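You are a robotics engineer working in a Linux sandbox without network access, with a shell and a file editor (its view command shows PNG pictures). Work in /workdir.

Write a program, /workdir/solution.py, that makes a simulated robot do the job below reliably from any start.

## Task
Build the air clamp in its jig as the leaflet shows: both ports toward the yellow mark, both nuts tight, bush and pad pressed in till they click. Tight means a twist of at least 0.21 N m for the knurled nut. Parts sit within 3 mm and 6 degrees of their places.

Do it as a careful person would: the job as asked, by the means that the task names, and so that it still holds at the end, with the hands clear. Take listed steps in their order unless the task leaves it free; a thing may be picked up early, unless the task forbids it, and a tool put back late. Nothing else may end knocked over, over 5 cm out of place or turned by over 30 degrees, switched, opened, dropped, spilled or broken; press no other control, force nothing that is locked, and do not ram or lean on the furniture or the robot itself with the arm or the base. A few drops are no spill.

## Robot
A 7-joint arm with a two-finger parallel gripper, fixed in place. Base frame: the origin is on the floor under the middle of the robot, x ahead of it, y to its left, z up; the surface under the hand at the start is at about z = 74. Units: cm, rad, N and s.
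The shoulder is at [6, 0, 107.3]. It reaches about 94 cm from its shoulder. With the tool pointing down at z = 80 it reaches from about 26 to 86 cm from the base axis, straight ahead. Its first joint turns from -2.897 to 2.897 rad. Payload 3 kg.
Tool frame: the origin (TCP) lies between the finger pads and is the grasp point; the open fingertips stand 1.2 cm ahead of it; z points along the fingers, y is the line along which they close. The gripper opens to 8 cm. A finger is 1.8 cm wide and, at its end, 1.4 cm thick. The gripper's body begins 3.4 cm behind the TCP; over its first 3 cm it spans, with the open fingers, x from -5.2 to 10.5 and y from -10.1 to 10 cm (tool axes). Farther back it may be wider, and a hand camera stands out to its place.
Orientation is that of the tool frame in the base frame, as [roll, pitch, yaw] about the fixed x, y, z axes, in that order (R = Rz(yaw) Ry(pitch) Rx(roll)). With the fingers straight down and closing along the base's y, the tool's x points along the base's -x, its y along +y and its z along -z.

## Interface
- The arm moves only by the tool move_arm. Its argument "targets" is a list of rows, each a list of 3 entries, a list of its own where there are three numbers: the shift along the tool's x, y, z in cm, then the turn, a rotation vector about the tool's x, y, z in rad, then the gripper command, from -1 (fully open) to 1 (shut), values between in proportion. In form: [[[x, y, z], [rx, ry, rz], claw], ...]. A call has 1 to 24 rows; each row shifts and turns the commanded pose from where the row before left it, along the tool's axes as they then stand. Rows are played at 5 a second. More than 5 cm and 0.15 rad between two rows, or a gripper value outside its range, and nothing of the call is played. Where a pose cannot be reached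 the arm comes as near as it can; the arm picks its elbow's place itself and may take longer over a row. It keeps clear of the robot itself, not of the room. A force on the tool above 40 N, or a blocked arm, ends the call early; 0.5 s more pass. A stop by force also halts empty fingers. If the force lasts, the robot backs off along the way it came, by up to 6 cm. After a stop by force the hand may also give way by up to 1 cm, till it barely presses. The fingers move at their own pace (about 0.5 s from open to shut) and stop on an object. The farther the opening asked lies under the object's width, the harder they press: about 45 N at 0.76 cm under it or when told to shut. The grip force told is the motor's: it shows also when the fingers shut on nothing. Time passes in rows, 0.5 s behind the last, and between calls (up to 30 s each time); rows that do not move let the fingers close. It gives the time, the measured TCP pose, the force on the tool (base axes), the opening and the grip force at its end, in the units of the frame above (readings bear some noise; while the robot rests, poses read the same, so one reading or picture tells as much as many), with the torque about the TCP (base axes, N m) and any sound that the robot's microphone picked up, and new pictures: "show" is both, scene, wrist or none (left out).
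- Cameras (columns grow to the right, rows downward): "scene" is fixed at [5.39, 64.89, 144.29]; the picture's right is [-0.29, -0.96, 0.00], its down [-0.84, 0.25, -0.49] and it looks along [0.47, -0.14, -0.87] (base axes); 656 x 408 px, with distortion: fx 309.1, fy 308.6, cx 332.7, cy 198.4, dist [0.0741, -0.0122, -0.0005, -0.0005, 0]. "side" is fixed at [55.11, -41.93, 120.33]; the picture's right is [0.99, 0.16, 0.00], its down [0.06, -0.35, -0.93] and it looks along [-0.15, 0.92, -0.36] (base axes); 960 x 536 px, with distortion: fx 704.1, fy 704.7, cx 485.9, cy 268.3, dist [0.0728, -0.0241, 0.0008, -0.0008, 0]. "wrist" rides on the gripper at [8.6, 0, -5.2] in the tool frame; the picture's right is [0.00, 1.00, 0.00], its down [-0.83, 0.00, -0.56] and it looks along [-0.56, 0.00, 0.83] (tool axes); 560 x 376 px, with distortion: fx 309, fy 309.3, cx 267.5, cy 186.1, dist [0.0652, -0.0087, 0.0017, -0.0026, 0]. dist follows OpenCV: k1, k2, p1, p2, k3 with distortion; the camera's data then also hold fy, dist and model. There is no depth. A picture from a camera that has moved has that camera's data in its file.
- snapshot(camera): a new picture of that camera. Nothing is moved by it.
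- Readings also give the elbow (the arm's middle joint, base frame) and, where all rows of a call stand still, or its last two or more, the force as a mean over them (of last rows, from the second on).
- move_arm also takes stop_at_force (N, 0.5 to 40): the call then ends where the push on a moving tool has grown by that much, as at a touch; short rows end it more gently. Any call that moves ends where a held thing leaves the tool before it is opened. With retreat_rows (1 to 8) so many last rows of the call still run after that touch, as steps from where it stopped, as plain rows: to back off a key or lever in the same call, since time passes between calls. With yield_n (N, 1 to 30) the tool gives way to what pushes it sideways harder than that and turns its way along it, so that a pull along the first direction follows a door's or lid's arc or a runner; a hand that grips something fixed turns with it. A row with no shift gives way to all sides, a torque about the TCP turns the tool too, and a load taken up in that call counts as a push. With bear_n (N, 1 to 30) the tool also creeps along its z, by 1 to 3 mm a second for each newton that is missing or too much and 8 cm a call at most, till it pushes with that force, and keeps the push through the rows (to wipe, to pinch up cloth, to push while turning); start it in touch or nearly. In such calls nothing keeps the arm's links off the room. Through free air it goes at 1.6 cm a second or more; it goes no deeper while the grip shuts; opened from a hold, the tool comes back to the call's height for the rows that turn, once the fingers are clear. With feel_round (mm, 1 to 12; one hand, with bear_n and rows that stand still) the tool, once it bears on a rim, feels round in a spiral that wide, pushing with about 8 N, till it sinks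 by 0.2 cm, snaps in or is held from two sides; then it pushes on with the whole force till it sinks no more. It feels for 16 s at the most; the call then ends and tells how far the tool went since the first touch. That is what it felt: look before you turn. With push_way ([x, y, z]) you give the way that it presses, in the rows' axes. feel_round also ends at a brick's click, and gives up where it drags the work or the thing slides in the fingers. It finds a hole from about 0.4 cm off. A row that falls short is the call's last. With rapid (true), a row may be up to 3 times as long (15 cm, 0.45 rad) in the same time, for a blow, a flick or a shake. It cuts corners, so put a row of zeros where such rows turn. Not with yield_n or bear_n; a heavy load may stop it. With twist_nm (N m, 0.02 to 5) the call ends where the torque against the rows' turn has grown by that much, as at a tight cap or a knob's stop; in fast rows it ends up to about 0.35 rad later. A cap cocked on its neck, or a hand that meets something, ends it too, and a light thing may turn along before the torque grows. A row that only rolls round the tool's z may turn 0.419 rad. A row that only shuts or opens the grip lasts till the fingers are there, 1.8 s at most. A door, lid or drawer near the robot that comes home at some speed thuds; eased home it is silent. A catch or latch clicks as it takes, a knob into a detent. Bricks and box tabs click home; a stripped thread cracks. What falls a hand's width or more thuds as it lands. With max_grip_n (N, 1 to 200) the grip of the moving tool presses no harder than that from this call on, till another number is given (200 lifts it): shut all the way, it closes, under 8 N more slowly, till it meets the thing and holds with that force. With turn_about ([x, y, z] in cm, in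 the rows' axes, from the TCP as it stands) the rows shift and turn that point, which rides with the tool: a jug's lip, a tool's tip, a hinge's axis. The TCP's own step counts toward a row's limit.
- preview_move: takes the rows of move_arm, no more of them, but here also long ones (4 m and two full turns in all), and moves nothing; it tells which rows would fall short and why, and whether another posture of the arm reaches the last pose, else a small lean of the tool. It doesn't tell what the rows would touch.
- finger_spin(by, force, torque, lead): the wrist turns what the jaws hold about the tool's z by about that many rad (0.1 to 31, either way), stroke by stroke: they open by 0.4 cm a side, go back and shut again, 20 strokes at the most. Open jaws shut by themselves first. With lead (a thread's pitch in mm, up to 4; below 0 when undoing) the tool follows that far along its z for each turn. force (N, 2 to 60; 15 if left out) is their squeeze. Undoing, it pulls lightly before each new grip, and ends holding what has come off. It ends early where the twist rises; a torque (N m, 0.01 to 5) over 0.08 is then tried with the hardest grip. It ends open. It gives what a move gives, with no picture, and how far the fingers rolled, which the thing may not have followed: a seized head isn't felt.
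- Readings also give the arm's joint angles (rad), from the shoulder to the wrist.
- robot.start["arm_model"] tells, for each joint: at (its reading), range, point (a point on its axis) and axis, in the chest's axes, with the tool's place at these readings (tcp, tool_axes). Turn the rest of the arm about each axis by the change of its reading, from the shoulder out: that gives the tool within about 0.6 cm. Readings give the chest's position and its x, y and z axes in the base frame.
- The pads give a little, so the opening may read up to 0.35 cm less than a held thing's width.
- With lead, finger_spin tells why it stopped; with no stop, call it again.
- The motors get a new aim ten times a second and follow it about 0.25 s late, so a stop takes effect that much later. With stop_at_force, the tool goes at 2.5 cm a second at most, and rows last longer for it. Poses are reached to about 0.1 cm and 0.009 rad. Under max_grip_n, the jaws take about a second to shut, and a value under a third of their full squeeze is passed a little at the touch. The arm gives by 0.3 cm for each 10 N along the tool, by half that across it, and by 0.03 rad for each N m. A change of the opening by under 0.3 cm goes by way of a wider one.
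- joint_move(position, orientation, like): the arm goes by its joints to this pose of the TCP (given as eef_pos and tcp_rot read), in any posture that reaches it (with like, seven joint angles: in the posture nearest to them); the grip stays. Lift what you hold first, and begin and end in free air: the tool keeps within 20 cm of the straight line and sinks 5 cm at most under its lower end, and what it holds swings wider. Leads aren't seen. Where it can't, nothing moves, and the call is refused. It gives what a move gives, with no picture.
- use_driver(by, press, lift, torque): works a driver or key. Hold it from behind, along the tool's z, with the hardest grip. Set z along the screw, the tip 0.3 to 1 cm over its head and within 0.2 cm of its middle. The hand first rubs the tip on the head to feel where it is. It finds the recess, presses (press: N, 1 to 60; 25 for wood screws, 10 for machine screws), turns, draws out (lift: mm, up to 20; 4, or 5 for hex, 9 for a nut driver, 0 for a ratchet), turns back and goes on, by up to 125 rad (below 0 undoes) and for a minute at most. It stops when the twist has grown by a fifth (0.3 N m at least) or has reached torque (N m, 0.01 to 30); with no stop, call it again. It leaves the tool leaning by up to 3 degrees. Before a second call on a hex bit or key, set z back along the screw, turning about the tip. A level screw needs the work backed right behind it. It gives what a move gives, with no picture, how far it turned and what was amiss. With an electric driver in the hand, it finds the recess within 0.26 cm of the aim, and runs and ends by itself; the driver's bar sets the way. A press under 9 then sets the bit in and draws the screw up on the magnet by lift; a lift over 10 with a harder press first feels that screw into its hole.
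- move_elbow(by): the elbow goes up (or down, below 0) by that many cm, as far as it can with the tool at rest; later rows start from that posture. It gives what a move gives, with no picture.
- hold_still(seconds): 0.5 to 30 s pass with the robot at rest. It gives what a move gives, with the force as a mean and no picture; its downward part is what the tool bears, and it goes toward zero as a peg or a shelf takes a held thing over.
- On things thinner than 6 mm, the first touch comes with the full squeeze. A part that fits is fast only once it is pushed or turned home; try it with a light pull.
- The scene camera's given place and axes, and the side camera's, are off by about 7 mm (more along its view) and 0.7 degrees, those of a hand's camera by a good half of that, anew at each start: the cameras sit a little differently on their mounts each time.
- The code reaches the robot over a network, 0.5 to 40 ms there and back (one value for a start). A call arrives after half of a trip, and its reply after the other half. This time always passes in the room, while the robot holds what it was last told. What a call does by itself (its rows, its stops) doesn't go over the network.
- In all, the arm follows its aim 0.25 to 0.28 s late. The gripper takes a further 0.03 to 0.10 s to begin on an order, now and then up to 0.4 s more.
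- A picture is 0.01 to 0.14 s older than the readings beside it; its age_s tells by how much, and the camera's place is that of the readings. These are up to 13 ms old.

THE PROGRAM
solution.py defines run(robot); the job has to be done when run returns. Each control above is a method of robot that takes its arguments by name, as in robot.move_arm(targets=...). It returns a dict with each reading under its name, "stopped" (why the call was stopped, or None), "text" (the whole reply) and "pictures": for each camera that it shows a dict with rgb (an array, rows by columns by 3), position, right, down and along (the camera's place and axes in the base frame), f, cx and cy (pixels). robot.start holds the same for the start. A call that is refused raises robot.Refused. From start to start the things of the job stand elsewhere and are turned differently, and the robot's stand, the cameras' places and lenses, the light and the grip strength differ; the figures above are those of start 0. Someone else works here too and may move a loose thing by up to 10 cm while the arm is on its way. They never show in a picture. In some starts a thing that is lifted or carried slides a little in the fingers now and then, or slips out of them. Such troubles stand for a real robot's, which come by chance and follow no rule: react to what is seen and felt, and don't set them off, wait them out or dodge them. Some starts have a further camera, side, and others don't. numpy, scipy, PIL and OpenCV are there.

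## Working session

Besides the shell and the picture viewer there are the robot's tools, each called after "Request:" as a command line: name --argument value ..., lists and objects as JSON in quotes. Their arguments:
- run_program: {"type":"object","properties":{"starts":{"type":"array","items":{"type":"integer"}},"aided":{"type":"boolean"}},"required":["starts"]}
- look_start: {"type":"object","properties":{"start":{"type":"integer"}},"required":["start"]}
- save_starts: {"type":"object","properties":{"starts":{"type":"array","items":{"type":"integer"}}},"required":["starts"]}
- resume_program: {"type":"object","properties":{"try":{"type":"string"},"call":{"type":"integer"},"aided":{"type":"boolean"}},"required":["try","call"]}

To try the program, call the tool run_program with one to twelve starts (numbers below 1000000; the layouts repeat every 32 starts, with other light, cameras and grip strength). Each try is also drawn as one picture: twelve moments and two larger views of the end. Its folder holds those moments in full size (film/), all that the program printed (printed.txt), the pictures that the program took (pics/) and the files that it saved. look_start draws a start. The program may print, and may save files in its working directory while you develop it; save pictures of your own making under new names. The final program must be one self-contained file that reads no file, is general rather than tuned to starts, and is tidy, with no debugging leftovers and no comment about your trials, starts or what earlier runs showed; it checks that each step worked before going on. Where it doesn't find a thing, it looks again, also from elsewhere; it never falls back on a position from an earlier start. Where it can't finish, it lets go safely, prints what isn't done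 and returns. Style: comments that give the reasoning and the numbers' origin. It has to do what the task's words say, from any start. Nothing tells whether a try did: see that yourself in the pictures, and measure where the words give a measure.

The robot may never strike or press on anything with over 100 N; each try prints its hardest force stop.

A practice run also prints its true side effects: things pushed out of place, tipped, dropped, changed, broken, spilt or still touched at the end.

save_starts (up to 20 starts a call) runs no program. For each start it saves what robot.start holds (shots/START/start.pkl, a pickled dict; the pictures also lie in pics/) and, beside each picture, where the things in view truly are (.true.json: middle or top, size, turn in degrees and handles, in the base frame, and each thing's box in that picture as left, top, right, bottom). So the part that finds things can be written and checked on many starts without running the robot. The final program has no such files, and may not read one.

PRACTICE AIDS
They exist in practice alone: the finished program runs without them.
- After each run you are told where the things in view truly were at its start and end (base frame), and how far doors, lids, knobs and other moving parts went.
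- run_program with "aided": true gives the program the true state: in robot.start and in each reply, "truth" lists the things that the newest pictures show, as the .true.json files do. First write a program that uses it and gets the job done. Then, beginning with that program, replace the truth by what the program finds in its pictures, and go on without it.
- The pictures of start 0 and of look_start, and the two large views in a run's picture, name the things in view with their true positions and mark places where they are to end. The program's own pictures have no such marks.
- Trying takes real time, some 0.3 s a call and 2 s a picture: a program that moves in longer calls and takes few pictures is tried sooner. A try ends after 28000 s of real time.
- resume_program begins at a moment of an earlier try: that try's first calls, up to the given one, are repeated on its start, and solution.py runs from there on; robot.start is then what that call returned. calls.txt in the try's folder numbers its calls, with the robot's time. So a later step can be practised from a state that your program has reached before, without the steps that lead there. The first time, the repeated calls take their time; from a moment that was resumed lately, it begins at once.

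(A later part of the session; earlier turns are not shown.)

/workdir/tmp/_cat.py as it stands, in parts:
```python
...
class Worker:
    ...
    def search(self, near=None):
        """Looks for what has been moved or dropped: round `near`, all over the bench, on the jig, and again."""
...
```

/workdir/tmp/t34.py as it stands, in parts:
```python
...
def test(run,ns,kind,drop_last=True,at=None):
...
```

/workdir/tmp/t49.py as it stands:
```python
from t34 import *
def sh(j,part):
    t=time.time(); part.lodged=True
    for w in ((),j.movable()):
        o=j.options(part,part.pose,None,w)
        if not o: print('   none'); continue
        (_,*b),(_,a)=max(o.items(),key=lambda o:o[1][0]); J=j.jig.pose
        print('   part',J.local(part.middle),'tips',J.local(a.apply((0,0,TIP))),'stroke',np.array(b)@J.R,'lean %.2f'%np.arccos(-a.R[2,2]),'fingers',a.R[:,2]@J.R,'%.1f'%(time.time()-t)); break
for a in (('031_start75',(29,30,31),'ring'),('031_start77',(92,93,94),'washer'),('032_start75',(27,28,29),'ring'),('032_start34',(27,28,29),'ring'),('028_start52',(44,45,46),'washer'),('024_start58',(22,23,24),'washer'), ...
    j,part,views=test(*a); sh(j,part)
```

```bash
cd /workdir; sed -n 121,172p runs/034_start78/log.txt | cut -c1-300
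```

```text
> attempt barrel @60
> make_room barrel 0.25 
< make_room  
> pick barrel 
   #61 t178 move_arm 10  -> 0.17 -0.34 108.89  F[ 0. -1. -1.]  op 3.38  aim[-0.13 -0.04  0.1 ]
   elbow [20.67, -4.28, 136.32] -> [8.24, 2.07, 139.79] [-0.881, 0.414, 1.574, 2.26, -1.513, 0.204, -2.002] -> [0.74, -0.159, 0.021, 2.201, 0.003, 1.094, -0.003]
   #62 t182 joint_move 0  -> -0.05 -10.77 109.00  F[-0.  0. -0.] h1.55 Mz0.01 op 3.38  aim[ 0.09 10.39 -0.01]
   #63 t183 move_arm 2  -> -0.05 -10.77 108.99  F[-0.  0. -1.]  op 3.38  aim[0.   0.   0.01]
   #64 t186 move_arm 13  -> -21.89 -2.29 93.85  F[ 0. -0.  0.]  op 5.84  aim[-0.03  0.12  0.14]
   #65 t188 move_arm 7 {'show': 'wrist'} -> -21.97 -2.32 88.41  F[-1.  0.  1.]  op 5.84  aim[0.05 0.14 0.08]
      fit v32/1 barrel (-21.99 -2.19 73.99 | yaw 109.5 tilt 0.0 0.0) d[-0.06  0.04  0.  ] sup 0.77/1.00 
   #66 t193 move_arm 20 {'stop_at_force': 6.0, 'show': 'wrist'} -> -21.99 -2.26 81.41  F[ 0. -0.  0.]  op 5.84  aim[0.   0.07 0.08]
      fit v33/2 barrel (-22.01 -2.19 73.99 | yaw 110.1 tilt 0.0 0.0) d[-0.01  0.01  0.  ] sup 0.65/0.88 
   #67 t194 move_arm 3  -> -21.99 -2.27 81.51  F[1. 1. 1.]  op 5.84  aim[-0.01  0.13  0.04]
   #68 t195 move_arm 3  -> -22.06 -2.24 81.53  F[ 1. -0. -0.]  op 4.68  aim[0.06 0.09 0.02]
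   #69 t197 move_arm 7 {'show': 'wrist'} -> -22.02 -2.24 84.52  F[ 0. -0. -2.]  op 4.68  aim[0.02 0.1  0.03]
      fit v34/1 barrel (-21.92 -2.28 77.05 | yaw 110.1 tilt -0.3 -0.1) d[ 0.08  0.06 -0.07] sup 0.92/0.85 hand [ 0.11 -0.05  7.47]
      fit v34/1 barrel (-21.95 -2.27 76.98 | yaw 110.1 tilt -0.5 0.1) d[ 0.05  0.06 -0.  ] sup 0.78/0.85 hand [ 0.08 -0.05  7.54]
< pick held (-21.95 -2.27 76.98 | yaw 110.1 tilt -0.5 0.1) 
> line_up 78.39 
   #70 t200 move_arm 7  -> -22.01 -2.13 98.96  F[-0.  1. -1.]  op 4.68  aim[ 0.01 -0.01 -0.04]
   #71 t202 move_arm 8  -> -0.00 -0.21 98.81  F[-0.  0.  1.]  op 0.00 heard: thud | stopped in row 8: the held thing left the tool; the commanded pose is now the measured one 
!! line_up stopped on the way: stopped in row 8: the held thing left the tool; the commanded pose is now the measured one
> let_go 0.30 
   #72 t203 move_arm 2  -> -0.02 -0.21 98.81  F[0. 0. 0.]  op 5.27 heard: thud, thud aim[ 0.02 -0.01  0.  ]
   #73 t207 move_arm 17 {'stop_at_force': 10.0, 'show': 'wrist'} -> -0.07 -0.28 103.79  F[0. 0. 0.]  op 5.27 heard: thud aim[0.07 0.07 0.02]
> confirm barrel 
      fit v35/1 barrel (0.00 -0.04 76.99 | yaw -0.0 tilt 0.0 0.0) d[-0.03 -0.01 -0.  ] sup 0.24/0.79 
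   #74 t208 move_arm 2  -> -0.07 -0.28 103.79  F[ 0. -1. -0.]  op 5.27  aim[0.07 0.07 0.02]
   #75 t210 move_arm 6  -> -1.01 1.59 95.80  F[0. 0. 0.]  op 5.27  aim[ 0.03  0.1  -0.03]
   #76 t211 move_arm 4 {'show': 'wrist'} -> -1.02 1.58 95.80  F[ 0.  1. -1.]  op 5.27  aim[ 0.04  0.11 -0.03]
      fit v36/2 barrel (-0.03 -0.05 76.98 | yaw -0.0 tilt 0.0 0.0) d[-0.03  0.02 -0.  ] sup 0.29/0.76 
   #77 t212 move_arm 2  -> -1.02 1.58 95.80  F[ 1. -0.  0.]  op 5.27  aim[ 0.01  0.03 -0.01]
   #78 t216 move_arm 16  -> -1.82 -1.11 95.79  F[ 1. -0. -0.]  op 5.27  aim[ 0.08  0.03 -0.02]
   #79 t217 move_arm 4 {'show': 'wrist'} -> -1.80 -1.12 95.81  F[-0.  0. -0.]  op 5.27  aim[ 0.06  0.04 -0.04]
      fit v37/3 barrel (-0.02 -0.01 76.98 | yaw -0.0 tilt 0.0 0.0) d[ 0.03  0.01 -0.  ] sup 0.42/0.76 
> examine barrel 
   #80 t218 move_arm 2  -> -1.80 -1.12 96.21  F[1. 1. 0.]  op 5.27  aim[0.02 0.01 0.01]
   #81 t224 move_arm 24  -> -4.16 -2.54 96.15  F[-0.  1. -1.]  op 8.01  aim[ 0.   -0.06  0.07]
   #82 t226 move_arm 7  -> -4.64 -2.89 96.18  F[-0. -0. -0.]  op 8.01  aim[ 0.02 -0.03  0.04]
   #83 t227 move_arm 4 {'show': 'wrist'} -> -4.63 -2.89 96.17  F[ 0. -1.  0.]  op 8.01  aim[ 0.   -0.03  0.05]
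   #84 t228 move_arm 2  -> -4.63 -2.89 96.17  F[1. 0. 0.]  op 8.01  aim[ 0.   -0.01  0.05]
   #85 t232 move_arm 19  -> 4.29 -3.49 96.15  F[-0. -0. -0.]  op 8.01  aim[-0.07  0.06  0.07]
   #86 t234 move_arm 4 {'show': 'wrist'} -> 4.29 -3.48 96.15  F[-0. -0. -0.]  op 8.01  aim[-0.07  0.05  0.07]
   #87 t235 move_arm 2  -> 4.27 -3.46 96.23  F[-1.  1.  0.]  op 8.01  aim[ 0.   -0.01 -0.01]
   #88 t239 move_arm 19  -> 1.83 5.15 96.24  F[-0.  0. -0.]  op 8.01  aim[ 0.02 -0.04 -0.02]
   #89 t240 move_arm 4 {'show': 'wrist'} -> 1.82 5.14 96.25  F[-0.  0. -0.]  op 8.01  aim[ 0.02 -0.04 -0.03]
< examine None v40
!! confirm the barrel is not in its place
> recover 
> empty_hand 
   #90 t263 move_arm 3  -> 1.83 5.14 96.24  F[-1. -0.  0.]  op 8.01  aim[ 0. -0. -0.]
```

```bash
cd /workdir; grep -n "the held thing left the tool;" runs/*/log.txt | grep "move_arm" | cut -c1-230; echo; grep -n "^!! pick.*slipped out\|^!! line_up.*slipped out\|^!! pick.*tipped\|^!! line_up.*tipped" runs/*/log.txt | cut -c1-200; grep -c "^< pick" runs/*/log.txt | awk -F: '{s+=$2} END {print s, "picks"}'
```

```text
runs/015_start47/log.txt:402:   #170 t446 move_arm 8  -> 5.51 -15.64 94.61  F[-0.  0.  1.]  op 0.00 stopped in row 8: the held thing left the tool; the commanded pose is now the measured one 
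runs/019_start55/log.txt:222:   #137 t334 move_arm 7  -> -7.66 -13.59 94.35  F[ 1. -0.  1.]  op 0.02 heard: thud, thud | stopped in row 7: the held thing left the tool; the commanded pose is now the measured one 
runs/022_start47/log.txt:154:   #73 t202 move_arm 7  -> -28.93 -1.58 102.88  F[1. 0. 0.]  op 0.03 stopped in row 7: the held thing left the tool; the commanded pose is now the measured one 
runs/025_start41/log.txt:35:   #28 t80 move_arm 6 {'show': 'wrist'} -> 9.26 12.62 78.83  F[ 0. -0. -1.]  op 0.02 stopped in row 6: the held thing left the tool; the commanded pose is now the measured one 
runs/026_start65/log.txt:116:   #60 t163 move_arm 7  -> -15.60 12.50 96.87  F[-1.  1.  2.]  op 0.00 stopped in row 7: the held thing left the tool; the commanded pose is now the measured one 
runs/029_start49/log.txt:33:   #21 t66 move_arm 3  -> -17.38 9.21 88.66  F[-0.  0.  0.]  op 0.00 stopped in row 1: the held thing left the tool; the commanded pose is now the measured one 
runs/029_start49/log.txt:171:   #94 t241 move_arm 7 {'show': 'wrist'} -> 12.75 -14.41 78.59  F[ 0. -0. -0.]  op 0.00 stopped in row 7: the held thing left the tool; the commanded pose is now the measured one 
runs/029_start49/log.txt:215:   #120 t304 move_arm 8  -> 0.08 0.34 92.71  F[ 0. -1. -0.]  op 0.02 heard: thud | stopped in row 8: the held thing left the tool; the commanded pose is now the measured one 
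runs/031_start67/log.txt:246:   #113 t310 move_arm 7 {'show': 'wrist'} -> 28.60 -12.87 79.09  F[-0. -0. -0.]  op 0.03 stopped in row 7: the held thing left the tool; the commanded pose is now the measured one 
runs/032_start65/log.txt:99:   #55 t145 move_arm 9 {'show': 'wrist'} -> 0.02 -0.16 91.98  F[-0. -0.  0.]  op 0.00 stopped in row 1: the held thing left the tool; the commanded pose is now the measured one 
runs/033_start49/log.txt:70:   #36 t131 move_arm 10  -> -0.30 0.31 93.44  F[ 0. -0. -0.]  op 0.02 heard: thud | stopped in row 10: the held thing left the tool; the commanded pose is now the measured one 
runs/034_start78/log.txt:142:   #71 t202 move_arm 8  -> -0.00 -0.21 98.81  F[-0.  0.  1.]  op 0.00 heard: thud | stopped in row 8: the held thing left the tool; the commanded pose is now the measured one 
runs/034_start80/log.txt:122:   #60 t168 move_arm 12 {'stop_at_force': 6.0, 'show': 'wrist'} -> 0.15 -0.19 80.48  F[0. 1. 1.]  op 0.01 stopped in row 9: the held thing left the tool; the commanded pose is now the measured one 
runs/034_start81/log.txt:35:   #22 t78 move_arm 3  -> -17.48 9.08 88.50  F[0. 0. 0.]  op 0.00 stopped in row 1: the held thing left the tool; the commanded pose is now the measured one 
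runs/034_start81/log.txt:360:   #187 t573 move_arm 8  -> 14.90 1.71 96.53  F[ 0. -0.  0.]  op 0.00 heard: thud | stopped in row 8: the held thing left the tool; the commanded pose is now the measured one 

runs/024_start41/log.txt:33:!! pick the washer has tipped in the fingers
runs/024_start41/log.txt:110:!! pick the washer has tipped in the fingers
runs/029_start49/log.txt:30:!! pick the rear block slipped out
runs/029_start49/log.txt:173:!! pick the ring slipped out
runs/030_start50/log.txt:35:!! pick the rear block slipped out
runs/030_start60/log.txt:45:!! line_up the rear block slipped out
runs/031_start67/log.txt:196:!! line_up the spacer slipped out
runs/031_start67/log.txt:228:!! line_up the ring slipped out
runs/031_start67/log.txt:248:!! pick the front block slipped out
runs/031_start67/log.txt:384:!! line_up the washer slipped out
runs/031_start73/log.txt:183:!! line_up the piston slipped out
runs/031_start74/log.txt:275:!! line_up the front block slipped out
runs/031_start74/log.txt:296:!! pick the bush slipped out
runs/031_start76/log.txt:404:!! line_up the front block slipped out
runs/034_start81/log.txt:32:!! pick the rear block slipped out
587 picks
```

```bash
cd /workdir; cat > tmp/retr.py <<'E'
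import glob,re,collections,sys
S=collections.defaultdict(list)
for f in sorted(glob.glob('/workdir/runs/0[2-9]*/log.txt')):
    if f.split('/')[3]<sys.argv[1]: continue
    step=None; n=0; zs=[]
    for l in open(f):
        if l.startswith('> attempt'): step=l[10:].split('@')[0].strip()
        if l.startswith('> pick'): zs=[]; lined=False
        if l.startswith('< line_up'): lined=True
        if l.startswith('< lower') and lined:
            zs.append(l.split('(')[1].split('|')[0].strip()); lined=False
            if len(zs)==1: S[step].append([f.split('/')[3],zs])
for k,v in S.items():
    print(k,len(v),'retries',sum(len(z)>1 for _,z in v))
    for r,z in v:
        if len(z)>1: print('    ',r,z)
E
python3 tmp/retr.py 022
```

```text
rear block 26 retries 3
     031_start76 ['-0.06 0.03 75.42', '0.04 -0.01 75.01']
     034_start79 ['0.01 0.12 75.58', '-0.01 -0.08 75.04']
     034_start82 ['0.07 0.01 75.57', '-0.04 -0.00 75.08']
first ring 22 retries 5
     026_start64 ['0.03 0.12 78.09', '-0.06 -0.01 77.62']
     026_start69 ['0.00 0.12 77.96', '0.02 0.04 77.58']
     026_start72 ['0.01 0.08 77.96', '0.06 0.05 77.60']
     034_start80 ['0.04 0.05 78.02', '0.00 0.04 78.03']
     034_start83 ['0.13 0.06 78.02', '0.04 -0.05 77.59']
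barrel 19 retries 0
piston 19 retries 0
spacer 20 retries 0
second ring 19 retries 0
front block 18 retries 5
     026_start64 ['-0.10 0.05 84.96', '0.01 0.08 84.42']
     026_start70 ['0.01 0.04 87.64', '0.03 0.01 87.66', '0.09 0.10 87.61', '0.02 0.01 84.23']
     031_start67 ['-0.16 0.08 87.52', '-0.05 0.08 84.43']
     031_start77 ['0.20 0.04 87.65', '-0.11 -0.03 87.46', '0.26 0.06 87.65', '-0.13 -0.04 85.85', '-0.15 -0.01 84.43']
     034_start85 ['-0.19 -0.02 87.66', '0.03 -0.03 84.44']
bush 19 retries 0
first washer 17 retries 0
second washer 17 retries 2
     031_start67 ['4.40 0.11 88.12', '4.31 0.01 87.37']
     031_start73 ['4.41 0.03 88.42', '4.47 0.02 88.40', '4.48 0.02 87.36']
first nut 16 retries 0
second nut 16 retries 0
pad 15 retries 1
     031_start74 ['0.04 0.05 90.65', '0.08 -0.02 89.93']
rear 21 retries 5
     029_start40 ['0.04 0.02 75.54', '-0.03 -0.06 75.01']
     030_start34 ['-0.02 -0.02 75.35', '0.03 0.02 75.02']
     030_start45 ['0.01 0.03 75.38', '0.01 0.06 75.01']
     032_start40 ['0.05 0.03 75.51', '-0.06 -0.04 75.00']
     032_start65 ['-0.00 0.05 75.47', '0.00 0.03 75.03']
ring 7 retries 1
     029_start44 ['0.09 0.05 77.95', '0.12 -0.06 77.60']
```

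```bash
cd /workdir; cat > tmp/retr2.py <<'E'
import glob,re,sys,numpy as np
np.set_printoptions(precision=2,suppress=True)
want,mate=sys.argv[1].split(','),sys.argv[2]
def xyz(l): return np.array([float(x) for x in l.split('(')[1].split('|')[0].split()])
for f in sorted(glob.glob('/workdir/runs/0[2-9]*/log.txt')):
    if f.split('/')[3]<(sys.argv[3] if len(sys.argv)>3 else '022'): continue
    step=None; m=np.zeros(3); lined=None; F=''
    for l in open(f):
        if l.startswith('> attempt'): step=l[10:].split('@')[0].strip()
        if step not in want: continue
        if 'fit v' in l and mate in l and 'hand' not in l: m=xyz(l)
        if 'hand [' in l: hand=l.split('hand')[1].strip()
        if 'move_arm' in l: F=re.search(r'F\[.*?\]',l).group(0)
        if l.startswith('< line_up'): lined=xyz(l)
        if l.startswith('< lower') and lined is not None:
            e=xyz(l); print(f.split('/')[3],'mate',m[:2],'lined',(lined-m)[:2],'end',(e-m)[:2],e[2],hand,F); lined=None
E
python3 tmp/retr2.py "first ring,ring" "rear block"; python3 tmp/retr2.py "rear block,rear" "jig"; python3 tmp/retr2.py "front block" "rear block"
```

```text
022_start35 mate [ 0.06 -0.01] lined [ 0.08 -0.01] end [ 0.03 -0.06] 77.6 [-0.92  0.04  1.25] F[-0.  0.  1.]
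022_start47 mate [ 0.06 -0.03] lined [-0.01  0.  ] end [-0.06 -0.02] 77.6 [-1.04  0.01  1.27] F[-1.  0.  2.]
022_start51 mate [-0.02 -0.02] lined [0.03 0.02] end [-0.05  0.01] 77.59 [-0.94  0.03  1.31] F[-0. -1. -0.]
022_start53 mate [0.06 0.  ] lined [ 0. -0.] end [ 0.04 -0.  ] 77.62 [-1.02  0.01  1.27] F[ 0. -0.  1.]
026_start64 mate [-0.01  0.02] lined [ 0.06 -0.01] end [0.04 0.1 ] 78.09 [-0.98  0.02  1.29] F[-1.  0.  0.]
026_start64 mate [-0.02  0.03] lined [-0.01  0.02] end [-0.04 -0.04] 77.62 [-0.93  0.03  1.35] F[-0.  0.  1.]
026_start66 mate [0.   0.05] lined [ 0.01 -0.01] end [ 0.   -0.03] 77.57 [-0.92  0.03  1.28] F[ 1. -0. -1.]
026_start68 mate [0.06 0.01] lined [ 0.02 -0.02] end [-0.03  0.  ] 77.6 [-0.97  0.04  1.26] F[-0.  0.  0.]
026_start69 mate [0.04 0.06] lined [0.   0.04] end [-0.04  0.06] 77.96 [-0.95  0.02  1.37] F[-1. -0.  1.]
026_start69 mate [0.04 0.06] lined [-0.02  0.02] end [-0.02 -0.02] 77.58 [-0.96  0.04  1.35] F[-1.  0.  2.]
026_start70 mate [ 0.04 -0.01] lined [-0.01  0.01] end [ 0.06 -0.01] 77.61 [-0.92  0.04  1.26] F[-1.  0.  1.]
026_start71 mate [ 0.09 -0.09] lined [0.   0.02] end [-0.03  0.08] 77.6 [-0.9   0.03  1.26] F[-0. -0.  1.]
026_start72 mate [0.05 0.03] lined [0.02 0.02] end [-0.04  0.05] 77.96 [-1.   -0.01  1.24] F[-1.  0. -0.]
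026_start72 mate [0.04 0.04] lined [-0.03  0.02] end [0.02 0.01] 77.6 [-1.   -0.01  1.24] F[-1. -0.  0.]
029_start40 mate [-0.01 -0.05] lined [-0.01  0.03] end [-0.13 -0.05] 77.21 [-1.02  0.01  1.28] F[0. 0. 0.]
029_start44 mate [0.07 0.01] lined [0.05 0.  ] end [-24.52 -14.93] 74.06 [-0.95  0.03  1.19] F[0. 0. 0.]
029_start44 mate [0.1  0.01] lined [0.06 0.04] end [-0.01  0.04] 77.95 [-1.02  0.03  1.21] F[ 1. -1.  1.]
029_start44 mate [0.07 0.03] lined [0.   0.01] end [ 0.05 -0.09] 77.6 [-1.02  0.02  1.21] F[-1.  1.  1.]
029_start49 mate [0.07 0.04] lined [ 0.01 -0.03] end [ 12.53 -14.74] 74.01 [-0.05  0.01  1.23] F[-0.  0.  2.]
029_start49 mate [-0.04  0.05] lined [0.   0.05] end [0.02 0.06] 77.74 [-1.03 -0.02  1.35] F[ 0. -1.  1.]
029_start65 mate [ 0.1  -0.01] lined [ 0.01 -0.05] end [ 18.46 -11.3 ] 74.31 [0.89 0.01 1.24] F[-0. -0.  0.]
029_start65 mate [0.08 0.02] lined [ 0.01 -0.01] end [ 0.02 -0.09] 77.64 [-0.95  0.03  1.31] F[-1. -0.  1.]
031_start67 mate [0.01 0.02] lined [-0.05  0.03] end [-0.08  0.03] 77.56 [-0.96  0.01  1.31] F[0. 0. 0.]
031_start73 mate [ 0.05 -0.01] lined [0. 0.] end [0.04 0.01] 77.61 [-1.01  0.02  1.21] F[-2. -1.  1.]
031_start74 mate [-0.04 -0.  ] lined [ 0.01 -0.01] end [0.02 0.01] 77.67 [-0.9  -0.01  1.4 ] F[ 0. -2.  1.]
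031_start76 mate [0.06 0.03] lined [0.01 0.03] end [0.01 0.03] 77.62 [-1.03  0.01  1.26] F[-1.  0.  1.]
031_start77 mate [ 0.03 -0.04] lined [0.04 0.02] end [0.06 0.01] 77.57 [-1.    0.01  1.23] F[-0. -0.  1.]
032_start40 mate [ 0.06 -0.07] lined [-0.02 -0.02] end [ 0.01 -0.01] 77.58 [-0.93  0.    1.25] F[1. 0. 0.]
032_start49 mate [0.04 0.06] lined [ 0.02 -0.01] end [ 15.8  -15.53] 74.01 [-0.98  0.01  1.36] F[-0.  1. -1.]
032_start49 mate [0.04 0.03] lined [0.01 0.02] end [0.   0.05] 77.6 [-1.    0.02  1.24] F[-0.  0. -0.]
032_start65 mate [0.07 0.01] lined [-0.04 -0.03] end [ 0.02 -0.02] 77.6 [-0.99  0.02  1.3 ] F[-1.  1.  1.]
034_start78 mate [ 0.02 -0.01] lined [0.01 0.03] end [0.01 0.03] 77.59 [-0.93  0.03  1.26] F[ 0. -0.  0.]
034_start79 mate [0.08 0.  ] lined [ 0.01 -0.04] end [-0.04 -0.06] 77.61 [-0.94  0.02  1.38] F[-0. -0.  1.]
034_start80 mate [0.07 0.04] lined [-0.04 -0.02] end [-0.03  0.01] 78.02 [-1.02  0.02  1.29] F[-0. -1.  1.]
034_start80 mate [0.04 0.02] lined [-0.04  0.03] end [-0.04  0.02] 78.03 [-1.03  0.02  1.28] F[-0. -1.  1.]
034_start81 mate [0.06 0.03] lined [-0.05  0.01] end [-0.04  0.11] 77.59 [-0.99 -0.    1.29] F[-1. -1.  1.]
034_start83 mate [0.07 0.01] lined [0.07 0.07] end [0.06 0.05] 78.02 [-1.01  0.03  1.34] F[ 0. -0.  0.]
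034_start83 mate [0.07 0.02] lined [-0.03  0.02] end [-0.03 -0.07] 77.59 [-1.01  0.03  1.34] F[ 0. -1.  2.]
034_start84 mate [ 0.09 -0.01] lined [0.   0.04] end [0.   0.03] 77.6 [-1.    0.01  1.17] F[ 0. -2.  2.]
022_start35 mate [0. 0.] lined [-0.01  0.01] end [-0.03  0.04] 75.0 [-0.1  -4.29 11.61] F[-1. -1. -2.]
022_start47 mate [0. 0.] lined [0.05 0.01] end [0.04 0.04] 75.02 [ 0.01  4.37 11.67] F[-1. -0. -2.]
022_start51 mate [0. 0.] lined [-0.01 -0.03] end [-0.05  0.01] 75.01 [-0.1   4.35 11.63] F[ 0.  0. -2.]
022_start53 mate [0. 0.] lined [ 0.   -0.04] end [0.03 0.01] 75.01 [ 0.04  4.36 11.68] F[-1. -0. -2.]
026_start64 mate [0. 0.] lined [-0.03  0.  ] end [-0.07  0.03] 75.03 [ 0.05 -4.32 11.61] F[ 0.  1. -3.]
026_start65 mate [0. 0.] lined [ 0.01 -0.03] end [ 0.01 -0.01] 75.05 [ 0.   -4.33 11.67] F[-2.  1. -2.]
026_start66 mate [0. 0.] lined [-0.02 -0.05] end [-0.08  0.03] 74.98 [-0.08  4.36 11.58] F[-0.  0. -3.]
026_start68 mate [0. 0.] lined [-0.01 -0.04] end [ 0.03 -0.04] 75.02 [ 0.02  4.37 11.55] F[-1. -1. -3.]
026_start69 mate [0. 0.] lined [ 0.01 -0.05] end [-0.03 -0.01] 75.0 [-0.01  4.34 11.56] F[-1. -0. -3.]
026_start70 mate [0. 0.] lined [ 0.05 -0.01] end [0.04 0.02] 75.03 [-0.05  4.36 11.6 ] F[-1. -1. -2.]
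026_start71 mate [0. 0.] lined [-0.01  0.01] end [ 0.07 -0.01] 74.97 [-0.09  4.37 11.57] F[-0.  0. -2.]
026_start72 mate [0. 0.] lined [0.04 0.03] end [0.04 0.11] 75.02 [-0.07  4.34 11.58] F[-0. -0. -3.]
029_start34 mate [0. 0.] lined [0.01 0.01] end [0.01 0.02] 75.01 [-0.02  4.36 11.68] F[-1.  0. -3.]
029_start40 mate [0. 0.] lined [ 0.03 -0.01] end [0.04 0.02] 75.54 [ 0.06  4.36 11.58] F[-1.  0. -3.]
029_start40 mate [0. 0.] lined [-0.01 -0.04] end [-0.03 -0.06] 75.01 [ 0.07  4.36 11.58] F[ 1.  0. -2.]
029_start44 mate [0. 0.] lined [-0.01  0.  ] end [-0.02 -0.04] 74.99 [ 0.07  4.36 11.65] F[ 0. -1. -2.]
029_start49 mate [0. 0.] lined [ 0.03 -0.04] end [ 0.   -0.01] 75.05 [-0.02  4.37 11.55] F[ 0.  0. -3.]
029_start65 mate [0. 0.] lined [-0.01 -0.01] end [-0.01  0.06] 75.01 [-0.07 -4.31 11.67] F[-0.  0. -3.]
030_start34 mate [0. 0.] lined [-0.02  0.01] end [-0.02 -0.02] 75.35 [ 0.07  4.34 11.69] F[ 1. -0. -4.]
030_start34 mate [0. 0.] lined [-0.02 -0.05] end [0.03 0.02] 75.02 [ 0.08  4.34 11.7 ] F[ 1. -1. -2.]
030_start36 mate [0. 0.] lined [-0.01  0.01] end [-0.05  0.02] 74.96 [ 0.02  4.36 11.65] F[-0. -0. -2.]
030_start44 mate [0. 0.] lined [ 0.05 -0.02] end [ 0.01 -0.  ] 75.03 [ 0.05  4.32 11.58] F[-1. -0. -3.]
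030_start45 mate [0. 0.] lined [0.01 0.03] end [0.01 0.03] 75.38 [-0.06  4.37 11.58] F[ 0. -0. -4.]
030_start45 mate [0. 0.] lined [-0.01  0.03] end [0.01 0.06] 75.01 [-0.02  4.37 11.58] F[ 0. -0. -2.]
030_start50 mate [0. 0.] lined [ 0.02 -0.03] end [-0.06  0.01] 75.0 [-0.    4.35 11.6 ] F[-1. -1. -2.]
030_start56 mate [0. 0.] lined [0.04 0.02] end [-0.02 -0.12] 75.01 [-0.07  4.31 11.61] F[-1. -1. -2.]
031_start67 mate [0. 0.] lined [0.01 0.05] end [-0.04  0.05] 75.0 [-0.02 -4.34 11.66] F[-1.  1. -2.]
031_start73 mate [0. 0.] lined [ 0.01 -0.02] end [ 0.04 -0.02] 75.03 [ 0.12  4.   11.93] F[ 0. -0. -0.]
031_start74 mate [0. 0.] lined [0.04 0.03] end [-0.05  0.06] 75.04 [-0.02  4.34 11.66] F[-1. -1. -3.]
031_start75 mate [0. 0.] lined [-0.02  0.01] end [-0.05  0.07] 75.04 [ 0.03  4.36 11.63] F[ 0. -1. -2.]
031_start76 mate [0. 0.] lined [ 0.   -0.05] end [-0.06  0.03] 75.42 [ 0.12  4.36 11.6 ] F[-0.  0. -3.]
031_start76 mate [0. 0.] lined [0.04 0.02] end [ 0.04 -0.01] 75.01 [ 0.15  4.35 11.6 ] F[ 0.  0. -2.]
031_start77 mate [0. 0.] lined [-0.04 -0.  ] end [-0.   -0.02] 75.02 [-0.07  4.36 11.65] F[-1.  0. -2.]
032_start34 mate [0. 0.] lined [-0.    0.03] end [-0.05  0.03] 74.99 [ 0.05  4.37 11.57] F[ 0. -0. -3.]
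032_start40 mate [0. 0.] lined [-0.01  0.03] end [0.05 0.03] 75.51 [-0.    4.36 11.59] F[-2.  1. -1.]
032_start40 mate [0. 0.] lined [-0.02 -0.03] end [-0.06 -0.04] 75.0 [-0.01  4.36 11.59] F[-1.  1. -2.]
032_start44 mate [0. 0.] lined [-0.02  0.07] end [-0.05  0.02] 75.0 [ 0.07  4.36 11.68] F[ 0. -1. -3.]
032_start49 mate [0. 0.] lined [-0.01  0.03] end [0.03 0.03] 75.02 [-0.01  4.36 11.64] F[-0. -0. -3.]
032_start65 mate [0. 0.] lined [0.04 0.05] end [-0.    0.05] 75.47 [ 0.06 -4.34 11.68] F[ 0. -0. -4.]
032_start65 mate [0. 0.] lined [ 0.01 -0.02] end [0.   0.03] 75.03 [ 0.06 -4.35 11.68] F[-1.  0. -4.]
032_start75 mate [0. 0.] lined [0.01 0.03] end [-0.05 -0.01] 75.07 [ 0.01  4.36 11.64] F[-0.  0. -2.]
033_start34 mate [0. 0.] lined [-0.06  0.05] end [0.02 0.05] 74.96 [-0.02  4.38 11.55] F[ 0. -0. -2.]
033_start44 mate [0. 0.] lined [-0.02  0.02] end [ 0.07 -0.  ] 74.99 [ 0.12  4.35 11.58] F[-1.  0. -2.]
033_start49 mate [0. 0.] lined [-0.03  0.01] end [-0.03  0.09] 75.02 [ 0.15  4.35 11.59] F[-0.  1. -3.]
033_start75 mate [0. 0.] lined [0.03 0.01] end [-0.02  0.02] 75.03 [-0.    4.36 11.59] F[ 1. -0. -2.]
034_start78 mate [0. 0.] lined [0.03 0.01] end [-0.01  0.02] 74.99 [ 0.09 -4.34 11.69] F[-0. -0. -2.]
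034_start79 mate [0. 0.] lined [ 0.   -0.03] end [0.01 0.12] 75.58 [ 0.21  4.33 11.63] F[-1. -1. -4.]
034_start79 mate [0. 0.] lined [-0.03 -0.01] end [-0.01 -0.08] 75.04 [ 0.29  4.33 11.63] F[-1.  0. -2.]
034_start80 mate [0. 0.] lined [-0.01 -0.01] end [ 0.05 -0.01] 75.05 [ 0.01  4.36 11.56] F[-1. -0. -3.]
034_start81 mate [0. 0.] lined [-0.02  0.01] end [0.06 0.09] 75.02 [-0.01  4.35 11.65] F[ 0.  0. -2.]
034_start82 mate [0. 0.] lined [0.06 0.01] end [0.07 0.01] 75.57 [-0.03  4.34 11.58] F[-0.  0. -4.]
034_start82 mate [0. 0.] lined [-0.04 -0.04] end [-0.04 -0.  ] 75.08 [-0.02  4.34 11.58] F[ 1. -0. -2.]
034_start83 mate [0. 0.] lined [-0.01 -0.02] end [0.01 0.01] 75.04 [ 0.12  4.37 11.7 ] F[-1. -1. -3.]
034_start84 mate [0. 0.] lined [ 0.03 -0.01] end [0.06 0.02] 75.01 [-0.01  4.32 11.72] F[ 0. -0. -4.]
034_start85 mate [0. 0.] lined [ 0.02 -0.04] end [ 0.02 -0.07] 75.04 [-0.02  4.38 11.61] F[ 1. -1. -3.]
022_start35 mate [ 0.03 -0.03] lined [-0.01  0.04] end [-0.02 -0.02] 84.43 [2.69 0.04 2.59] F[ 0. -0. -2.]
022_start47 mate [ 0.01 -0.02] lined [-0.04  0.04] end [ 0.06 -0.01] 84.42 [2.71 0.02 2.51] F[-1. -1. -2.]
022_start51 mate [-0.05 -0.  ] lined [ 0.03 -0.04] end [0.14 0.04] 84.42 [2.65 0.01 2.5 ] F[1. 0. 3.]
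022_start53 mate [ 0.03 -0.01] lined [-0.05 -0.02] end [ 0.08 -0.03] 84.43 [2.77 0.06 2.57] F[-1. -0. -2.]
026_start64 mate [-0.07  0.04] lined [ 0.06 -0.07] end [-0.03  0.01] 84.96 [2.67 0.05 2.84] F[-1.  0. -2.]
026_start64 mate [-0.07  0.04] lined [0.   0.03] end [0.08 0.04] 84.42 [2.47 0.01 2.92] F[-1. -1. -2.]
026_start66 mate [-0.08  0.04] lined [0.04 0.02] end [-0.05 -0.08] 84.39 [2.83 0.04 2.57] F[ 1. -1. -2.]
026_start68 mate [0.03 0.02] lined [-0.04  0.01] end [ 0.07 -0.03] 84.43 [2.77 0.03 2.49] F[-0. -0. -2.]
026_start69 mate [-0.04  0.04] lined [-0.01 -0.03] end [0.01 0.02] 84.4 [-2.44  0.    3.07] F[-0. -0. -3.]
026_start70 mate [0.   0.02] lined [-0.03  0.02] end [0.01 0.02] 87.64 [-2.63 -0.01  3.11] F[-0. -1. -0.]
026_start70 mate [0.04 0.02] lined [-0.02  0.  ] end [-0.01 -0.01] 87.66 [-2.64 -0.01  3.09] F[-1. -1. -3.]
026_start70 mate [0.04 0.05] lined [0.06 0.01] end [0.05 0.05] 87.61 [-2.64 -0.01  3.09] F[ 0.  0. -3.]
026_start70 mate [0.02 0.04] lined [-0.04 -0.03] end [ 0.   -0.03] 84.23 [-2.61  0.12  3.08] F[0. 2. 6.]
026_start71 mate [-0.01 -0.03] lined [ 0.04 -0.01] end [ 0.08 -0.05] 84.42 [2.7  0.02 2.54] F[-0. -0. -2.]
026_start72 mate [0.05 0.02] lined [-0.01 -0.04] end [-0.05  0.04] 84.41 [2.78 0.02 2.59] F[-1. -0. -2.]
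031_start67 mate [-0.05  0.03] lined [-0.04 -0.02] end [-0.11  0.05] 87.52 [2.74 0.02 2.5 ] F[ 1. -2. -2.]
031_start67 mate [-0.05  0.03] lined [0.01 0.05] end [0.   0.05] 84.43 [2.74 0.02 2.5 ] F[-1.  0. -3.]
031_start73 mate [0.02 0.01] lined [0.01 0.  ] end [-0.13 -0.05] 84.44 [ 2.71 -0.01  2.6 ] F[-1. -0. -2.]
031_start77 mate [ 0.07 -0.  ] lined [0.02 0.01] end [0.13 0.04] 87.65 [-2.56 -0.01  3.1 ] F[-0.  0. -3.]
031_start77 mate [0.03 0.01] lined [-0.02 -0.05] end [-0.14 -0.04] 87.46 [-2.58 -0.01  3.09] F[-1.  2. -2.]
031_start77 mate [0.04 0.  ] lined [0.09 0.03] end [0.22 0.06] 87.65 [-2.58 -0.01  3.09] F[ 0. -0. -3.]
031_start77 mate [0.04 0.01] lined [-0.08 -0.09] end [-0.17 -0.05] 85.85 [-2.59 -0.01  3.08] F[-1.  3. -3.]
031_start77 mate [ 0.04 -0.03] lined [-0.02  0.05] end [-0.19  0.02] 84.43 [-2.59 -0.01  3.08] F[-1. -1. -2.]
034_start81 mate [0.04 0.05] lined [-0.05  0.05] end [-0.19  0.01] 83.81 [2.68 0.03 2.54] F[ 0. -1. -3.]
034_start83 mate [ 0.07 -0.03] lined [0.03 0.02] end [0.09 0.08] 84.4 [2.75 0.02 2.52] F[-1. -0. -2.]
034_start84 mate [0.02 0.05] lined [ 0.03 -0.05] end [ 0.04 -0.02] 84.4 [2.8  0.01 2.52] F[-1.  0. -2.]
034_start85 mate [ 0.04 -0.07] lined [-0.03  0.02] end [-0.23  0.05] 87.66 [2.71 0.03 2.55] F[-0. -1. -3.]
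034_start85 mate [ 0.04 -0.07] lined [0. 0.] end [-0.01  0.04] 84.44 [2.71 0.03 2.55] F[-0. -1. -0.]
```

```bash
cd /workdir; cat > tmp/mates.py <<'E'
import glob,re,collections,numpy as np
S=collections.defaultdict(list)
for f in sorted(glob.glob('/workdir/runs/0[2-9]*/log.txt')):
    if f.split('/')[3]<'022': continue
    inl=False; last=None
    for l in open(f):
        if l.startswith('> attempt'): step=l[10:].split('@')[0].strip()
        if l.startswith('> line_up'): inl=True; last=None
        if l.startswith('!!'): inl=False
        if l.startswith('< line_up'):
            inl=False
            if last: S[step].append((*last,f.split('/')[3]))
        if inl and 'fit v' in l and 'hand' not in l:
            last=tuple(float(x) for x in re.search(r'sup ([\d.]+)/([\d.]+)',l).groups())
for k,v in S.items(): print(k,len(v),sorted(v)[:4])
E
python3 tmp/mates.py; sed -n 155,204p runs/034_start81/log.txt | cut -c1-200 | grep -v "move_arm 2 "
```

```text
first ring 27 [(0.73, 0.48, '034_start80'), (0.75, 0.48, '026_start69'), (0.79, 0.41, '034_start79'), (0.8, 0.48, '026_start70')]
barrel 19 [(0.65, 0.48, '034_start83'), (0.68, 0.53, '026_start69'), (0.69, 0.42, '026_start64'), (0.71, 0.42, '022_start35')]
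piston 19 [(0.23, 0.53, '034_start81'), (0.74, 0.52, '026_start64'), (0.76, 0.5, '034_start83'), (0.8, 0.52, '026_start68')]
spacer 20 [(0.57, 0.3, '031_start77'), (0.59, 0.37, '034_start83'), (0.6, 0.3, '026_start70'), (0.6, 0.35, '031_start74')]
second ring 19 [(0.66, 0.27, '026_start69'), (0.68, 0.29, '034_start83'), (0.76, 0.33, '022_start53'), (0.77, 0.28, '022_start35')]
front block 28 [(0.0, 0.0, '022_start35'), (0.0, 0.0, '022_start47'), (0.0, 0.0, '022_start51'), (0.0, 0.0, '022_start53')]
bush 19 [(0.72, 0.13, '026_start66'), (0.72, 0.13, '034_start85'), (0.75, 0.12, '026_start70'), (0.75, 0.12, '031_start67')]
first washer 17 [(0.56, 0.07, '034_start83'), (0.63, 0.08, '026_start70'), (0.7, 0.11, '034_start84'), (0.71, 0.09, '031_start73')]
second washer 20 [(0.86, 0.27, '031_start74'), (0.87, 0.27, '026_start64'), (0.87, 0.28, '022_start35'), (0.88, 0.26, '026_start71')]
first nut 16 [(0.6, 0.21, '031_start67'), (0.62, 0.17, '022_start47'), (0.66, 0.21, '034_start83'), (0.68, 0.22, '022_start53')]
second nut 16 [(0.85, 0.23, '026_start68'), (0.87, 0.23, '026_start71'), (0.91, 0.22, '026_start70'), (0.91, 0.24, '022_start35')]
pad 16 [(0.36, 0.08, '034_start84'), (0.7, 0.07, '031_start74'), (0.71, 0.1, '026_start64'), (0.78, 0.07, '031_start67')]
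ring 17 [(0.17, 0.41, '029_start40'), (0.77, 0.45, '032_start49'), (0.79, 0.42, '032_start40'), (0.79, 0.44, '029_start40')]
> attempt piston @74
> make_room piston 0.25 
< make_room  
> pick piston 
   #76 t209 move_arm 11  -> -30.04 -8.12 92.07  F[ 0.  1. -1.]  op 2.76  aim[ 0.25  0.02 -0.07]
   #77 t210 move_arm 4 {'show': 'wrist'} -> -30.00 -8.11 92.07  F[-1.  1. -0.]  op 2.76  aim[ 0.21  0.01 -0.07]
      fit v37/1 piston (-29.76 -8.11 74.00 | yaw 42.7 tilt 0.0 0.0) d[ 0.01 -0.03  0.  ] sup 0.83/1.00 
   #78 t215 move_arm 21 {'stop_at_force': 6.0, 'show': 'wrist'} -> -29.75 -8.18 84.93  F[-0.  0. -1.]  op 2.76  aim[-0.01  0.07  0.07]
      fit v38/2 piston (-29.76 -8.11 74.00 | yaw 42.9 tilt 0.0 0.0) d[-0.01 -0.01  0.  ] sup 0.82/0.90 
   #79 t217 move_arm 3  -> -29.75 -8.17 84.93  F[-0. -0.  0.]  op 1.15  aim[-0.01  0.06  0.07]
   #80 t218 move_arm 7 {'show': 'wrist'} -> -29.65 -8.18 87.91  F[ 1.  1. -1.]  op 1.15  aim[-0.11  0.07  0.09]
      fit v39/1 piston (-29.83 -8.11 76.77 | yaw 42.9 tilt 1.3 -0.4) d[-0.17  0.    0.21] sup 0.86/0.81 hand [-0.16 -0.03 11.14]
      fit v39/1 piston (-29.67 -8.13 76.98 | yaw 42.9 tilt 0.0 -0.2) d[-0.01  0.   -0.  ] sup 0.73/0.77 hand [ 0.01 -0.03 10.93]
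< pick held (-29.67 -8.13 76.98 | yaw 42.9 tilt 0.0 -0.2) 
> line_up 85.05 
   #81 t221 move_arm 7  -> -29.79 -8.19 102.84  F[ 0.  0. -1.]  op 1.15  aim[0.03 0.09 0.14]
   drop at piston (-0.06 -0.09 91.78 | yaw 10.3 tilt 0.4 -0.1) op 0.02
   #82 t226 move_arm 11  -> 0.03 -0.13 102.71  F[ 0. -0. -0.]  op 0.02  
!! line_up stopped on the way: the held thing left the tool (test)
> let_go 0.30 
   #84 t231 move_arm 17 {'stop_at_force': 10.0, 'show': 'wrist'} -> 0.10 -0.14 107.78  F[ 0.  0. -1.]  op 1.78  aim[-0.06  0.01 -0.07]
> confirm piston 
      fit v40/1 piston (0.01 0.03 78.45 | yaw 0.0 tilt 0.0 0.0) d[ 0.   -0.01 -0.  ] sup 0.24/0.52 
   #86 t234 move_arm 6  -> -1.80 2.52 96.36  F[ 0.  1. -0.]  op 1.78  aim[-0.16  0.08 -0.13]
   #87 t235 move_arm 4 {'show': 'wrist'} -> -1.78 2.54 96.39  F[ 0. -0.  0.]  op 1.78  aim[-0.17  0.07 -0.16]
      fit v41/2 piston (0.01 0.04 78.45 | yaw 0.0 tilt 0.0 0.0) d[0.01 0.   0.  ] sup 0.32/0.59 
   #89 t240 move_arm 16  -> -2.52 -1.92 96.20  F[ 0. -0.  2.]  op 1.78  aim[ 0.01 -0.08  0.03]
   #90 t242 move_arm 4 {'show': 'wrist'} -> -2.53 -1.92 96.19  F[ 0.  0. -0.]  op 1.78  aim[ 0.03 -0.08  0.04]
      fit v42/3 piston (-0.00 0.08 78.45 | yaw 0.0 tilt 0.0 0.0) d[ 0.02  0.04 -0.  ] sup 0.44/0.70 
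> examine piston 
   #91 t243 move_arm 4  -> -2.52 -1.90 101.69  F[-0.  0. -0.]  op 1.78  aim[-0.01 -0.04 -0.01]
   #92 t248 move_arm 24  -> -4.70 -3.58 101.64  F[-0.  0. -0.]  op 7.95  aim[-0.03  0.    0.04]
   #93 t250 move_arm 7  -> -5.22 -3.95 101.66  F[ 0. -0. -0.]  op 7.95  aim[0.05 0.03 0.02]
   #94 t252 move_arm 4 {'show': 'wrist'} -> -5.21 -3.95 101.66  F[ 0. -1. -0.]  op 7.95  aim[0.05 0.02 0.02]
   #96 t257 move_arm 19  -> 5.54 -3.50 101.71  F[ 0. -1.  0.]  op 7.95  aim[-0.09 -0.01 -0.03]
   #97 t258 move_arm 4 {'show': 'wrist'} -> 5.53 -3.50 101.70  F[-0.  0. -1.]  op 7.95  aim[-0.08 -0.01 -0.02]
   #99 t264 move_arm 19  -> 1.64 6.36 101.66  F[ 1.  0. -1.]  op 7.95  aim[-0.01  0.05  0.02]
   #100 t265 move_arm 4 {'show': 'wrist'} -> 1.63 6.35 101.67  F[ 0. -0.  0.]  op 7.95  aim[0.   0.05 0.01]
< examine None v45
!! confirm the piston is not in its place
> recover 
> empty_hand 
   #101 t296 move_arm 3  -> 1.63 6.35 101.67  F[-0.  0. -0.]  op 7.95  aim[0.   0.02 0.  ]
> search 
```

```bash
cd /workdir; sed -n 182,196p runs/034_start82/log.txt | cut -c1-330; sed -n 219,231p runs/034_start82/log.txt | cut -c1-330;  sed -n 165,178p runs/034_start80/log.txt | cut -c1-330; cd tmp; cat > t51.py <<'E'
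from t49h import *
for a in (('034_start82',(37,38,39),'ring'),('034_start80',(30,31,32),'ring'),('034_start80',(57,58,59),'ring')):
    j,part,views=test(*a); sh(j,part)
E
sed -n '1,8p' t49.py > t49h.py; python3 t51.py
```

```text
> stand_up ring 
> dislodge ring 
> make_room ring 
< make_room  
   #102 t265 move_arm 2  -> -13.05 -5.08 104.01  F[0. 1. 0.]  op 7.97  aim[-0.02  0.   -0.  ]
   #103 t270 move_arm 24  -> -0.50 -0.74 95.25  F[ 0.  0. -0.]  op 0.01  aim[-0.09 -0.1  -0.06]
   #104 t272 move_arm 5  -> 1.30 -0.50 93.97  F[-0.  0. -0.]  op 0.01  aim[-0.06 -0.01  0.04]
   elbow [20.9, 0.91, 136.71] -> [20.9, 0.91, 136.71] [-0.4, 0.272, 0.923, 2.314, -2.84, 0.361, -0.478] -> [-0.398, 0.271, 0.922, 2.314, -2.838, 0.361, -0.478]
   #105 t272 move_elbow 0 {'by': 20.0} -> 1.28 -0.50 93.98  F[ 0. -1.  0.] h-1.84 Mz0.01 op 0.01 out of reach, approached as far as the arm can: row 1 aim[-0.05 -0.01  0.03]
   #106 t275 move_arm 9 {'show': 'wrist'} -> 1.27 -0.56 84.98  F[-1.  0.  0.]  op 0.01  aim[-0.04  0.06 -0.07]
   #107 t276 move_arm 13 {'stop_at_force': 4.0} -> 1.34 -0.53 82.51  F[ 0. -1.  1.]  op 0.01 out of reach, approached as far as the arm can: row 6 (row 6: joint 5 at its end (1 is at the shoulder); short by 0.3 cm and 0.0 rad) aim[-0.1   0.02 -2.1 ]
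   #108 t278 move_arm 21 {'stop_at_force': 3.0} -> 1.34 -0.34 82.23  F[-0.  1.  0.]  op 0.01 out of reach, approached as far as the arm can: row 5 (row 5: joint 5 at its end (1 is at the shoulder); short by 0.3 cm and 0.0 rad) aim[-0.1  -0.16 -2.92]
   #109 t279 move_arm 15 {'bear_n': 3.0, 'push_way': [-0.8414709848078965, 0.0, 0.5403023058681398]} -> 1.61 -0.56 82.23  F[ 0. -2. -0.] h-1.84 Mz0.01 op 0.01 out of reach, approached as far as the arm can: row 2 (row 2: joint 5 at its end (1 is at the shoulder); short by 0.0 cm and 0.0 rad) aim[ 1.71 -1.77  0.  ]
   #110 t282 move_arm 14 {'stop_at_force': 10.0} -> 1.53 -0.58 87.17  F[-1. -0. -1.]  op 0.01  aim[0.08 0.02 0.06]
> search 
> dislodge ring 
> make_room ring 
< make_room  
   #127 t331 move_arm 2  -> 4.08 3.60 103.84  F[1. 0. 1.]  op 7.98  aim[0.01 0.03 0.17]
   #128 t334 move_arm 11  -> 1.28 -0.71 94.02  F[-0. -0.  1.]  op 0.00  aim[-0.01  0.05 -0.01]
   elbow [20.69, 0.52, 136.59] -> [20.69, 0.52, 136.59] [-0.421, 0.271, 0.942, 2.32, -2.855, 0.36, -0.464] -> [-0.421, 0.271, 0.942, 2.32, -2.854, 0.36, -0.464]
   #129 t335 move_elbow 0 {'by': 20.0} -> 1.27 -0.69 94.03  F[ 0. -0.  1.] h-1.83 Mz0.01 op 0.00 out of reach, approached as far as the arm can: row 1 aim[-0.    0.03 -0.02]
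   #130 t337 move_arm 9 {'show': 'wrist'} -> 1.27 -0.70 84.92  F[-0.  0. -0.]  op 0.00  aim[ 0.01  0.03 -0.02]
   #131 t339 move_arm 13 {'stop_at_force': 4.0} -> 1.26 -0.68 82.77  F[ 0. -0. -1.]  op 0.00 out of reach, approached as far as the arm can: row 6 (row 6: joint 5 at its end (1 is at the shoulder); short by 0.5 cm and 0.0 rad) aim[ 0.01  0.01 -2.37]
   #132 t342 move_arm 23 {'stop_at_force': 3.0} -> 1.44 -0.51 82.06  F[-0.  1. -0.]  op 0.00 out of reach, approached as far as the arm can: row 11 (row 11: joint 5 at its end (1 is at the shoulder); short by 0.4 cm and 0.0 rad) aim[-0.16 -0.15 -2.76]
   #133 t343 move_arm 15 {'bear_n': 3.0, 'push_way': [-0.8414709848078965, 0.0, 0.5403023058681398]} -> 1.68 -0.74 82.01  F[0. 1. 0.] h-1.84 Mz-0.01 op 0.00 out of reach, approached as far as the arm can: row 2 (row 2: joint 5 at its end (1 is at the shoulder); short by 0.0 cm and 0.0 rad) aim[ 1.74 -1.75  0.05]
   #134 t346 move_arm 14 {'stop_at_force': 10.0} -> 1.60 -0.75 86.82  F[-0. -0.  1.]  op 0.00  aim[0.08 0.01 0.19]
> search 
> dislodge ring 
> make_room ring 
< make_room  
   #88 t240 move_arm 2  -> -8.93 0.64 104.02  F[ 0. -0. -1.]  op 8.00  aim[ 0.02  0.02 -0.01]
   #89 t245 move_arm 24  -> -2.72 -0.27 95.97  F[-0.  0. -0.]  op 0.00  aim[ 0.04  0.   -0.02]
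   #90 t248 move_arm 8  -> -1.19 -0.48 94.02  F[ 0. -1. -0.]  op 0.00  aim[-0.02 -0.11 -0.02]
   elbow [29.14, -4.25, 129.72] -> [29.14, -4.25, 129.72] [-0.513, 0.675, 1.143, 2.149, -2.852, 0.257, -0.965] -> [-0.515, 0.675, 1.145, 2.149, -2.852, 0.257, -0.965]
   #91 t248 move_elbow 0 {'by': 20.0} -> -1.24 -0.48 93.98  F[-1.  0. -1.] h-1.48 Mz-0.01 op 0.00 out of reach, approached as far as the arm can: row 1 aim[ 0.03 -0.1   0.02]
   #92 t251 move_arm 9 {'show': 'wrist'} -> -1.37 -0.52 84.94  F[ 0. -0. -0.]  op 0.00  aim[ 0.16 -0.06 -0.05]
   #93 t254 move_arm 13 {'stop_at_force': 4.0} -> -1.23 -0.55 80.38  F[-0.  0.  0.]  op 0.00  aim[ 0.03 -0.04  0.01]
   #94 t256 move_arm 8 {'stop_at_force': 3.0} -> -1.17 -0.51 79.81  F[-0. -0.  0.]  op 0.00 stopped in row 5: the force on the tool changed by as much as was asked; the commanded pose now lies on the row's line, as far along as the tool got 
   #95 t259 move_arm 14 {'bear_n': 3.0, 'push_way': [-0.8414709848078965, 0.0, 0.5403023058681398]} -> -3.07 -2.43 79.41  F[-1. -0.  1.] h-1.48 Mz0.00 op 0.00  aim[-0.12 -0.13  0.4 ]
   #96 t262 move_arm 14 {'stop_at_force': 10.0} -> -3.10 -2.54 84.37  F[-0. -1.  0.]  op 0.00  aim[-0.09 -0.02  0.44]
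> search 
034_start82 (37, 38, 39) places [[55.2, 29.5, 77.0], [55.6, 29.2, 75.0]] -> middle [55.04 29.69 77.82] tilt 0.25 floor 77.06 sup 0.91/0.98 options 0 best [] 7.1s
   part [ 2.41 -0.09  3.81] tips [1.49 0.47 5.25] stroke [ 1.98 -1.98  0.  ] lean 1.00 fingers [ 0.22  0.81 -0.54] 1.8
034_start80 (30, 31, 32) places [[51.9, 40.2, 77.0], [51.6, 40.3, 75.0]] -> middle [51.92 40.37 77.79] tilt 0.24 floor 77.05 sup 0.91/0.96 options 0 best [] 6.5s
   part [-2.35  0.26  3.8 ] tips [-1.29  0.42  5.25] stroke [-1.98 -1.98  0.  ] lean 1.00 fingers [-0.07  0.84 -0.54] 1.7
034_start80 (57, 58, 59) places [[50.7, 40.1, 77.0], [50.6, 39.9, 75.0]] -> middle [50.34 39.84 77.66] tilt 0.20 floor 76.98 sup 0.89/0.89 options 0 best [] 6.9s
   none
   none
```

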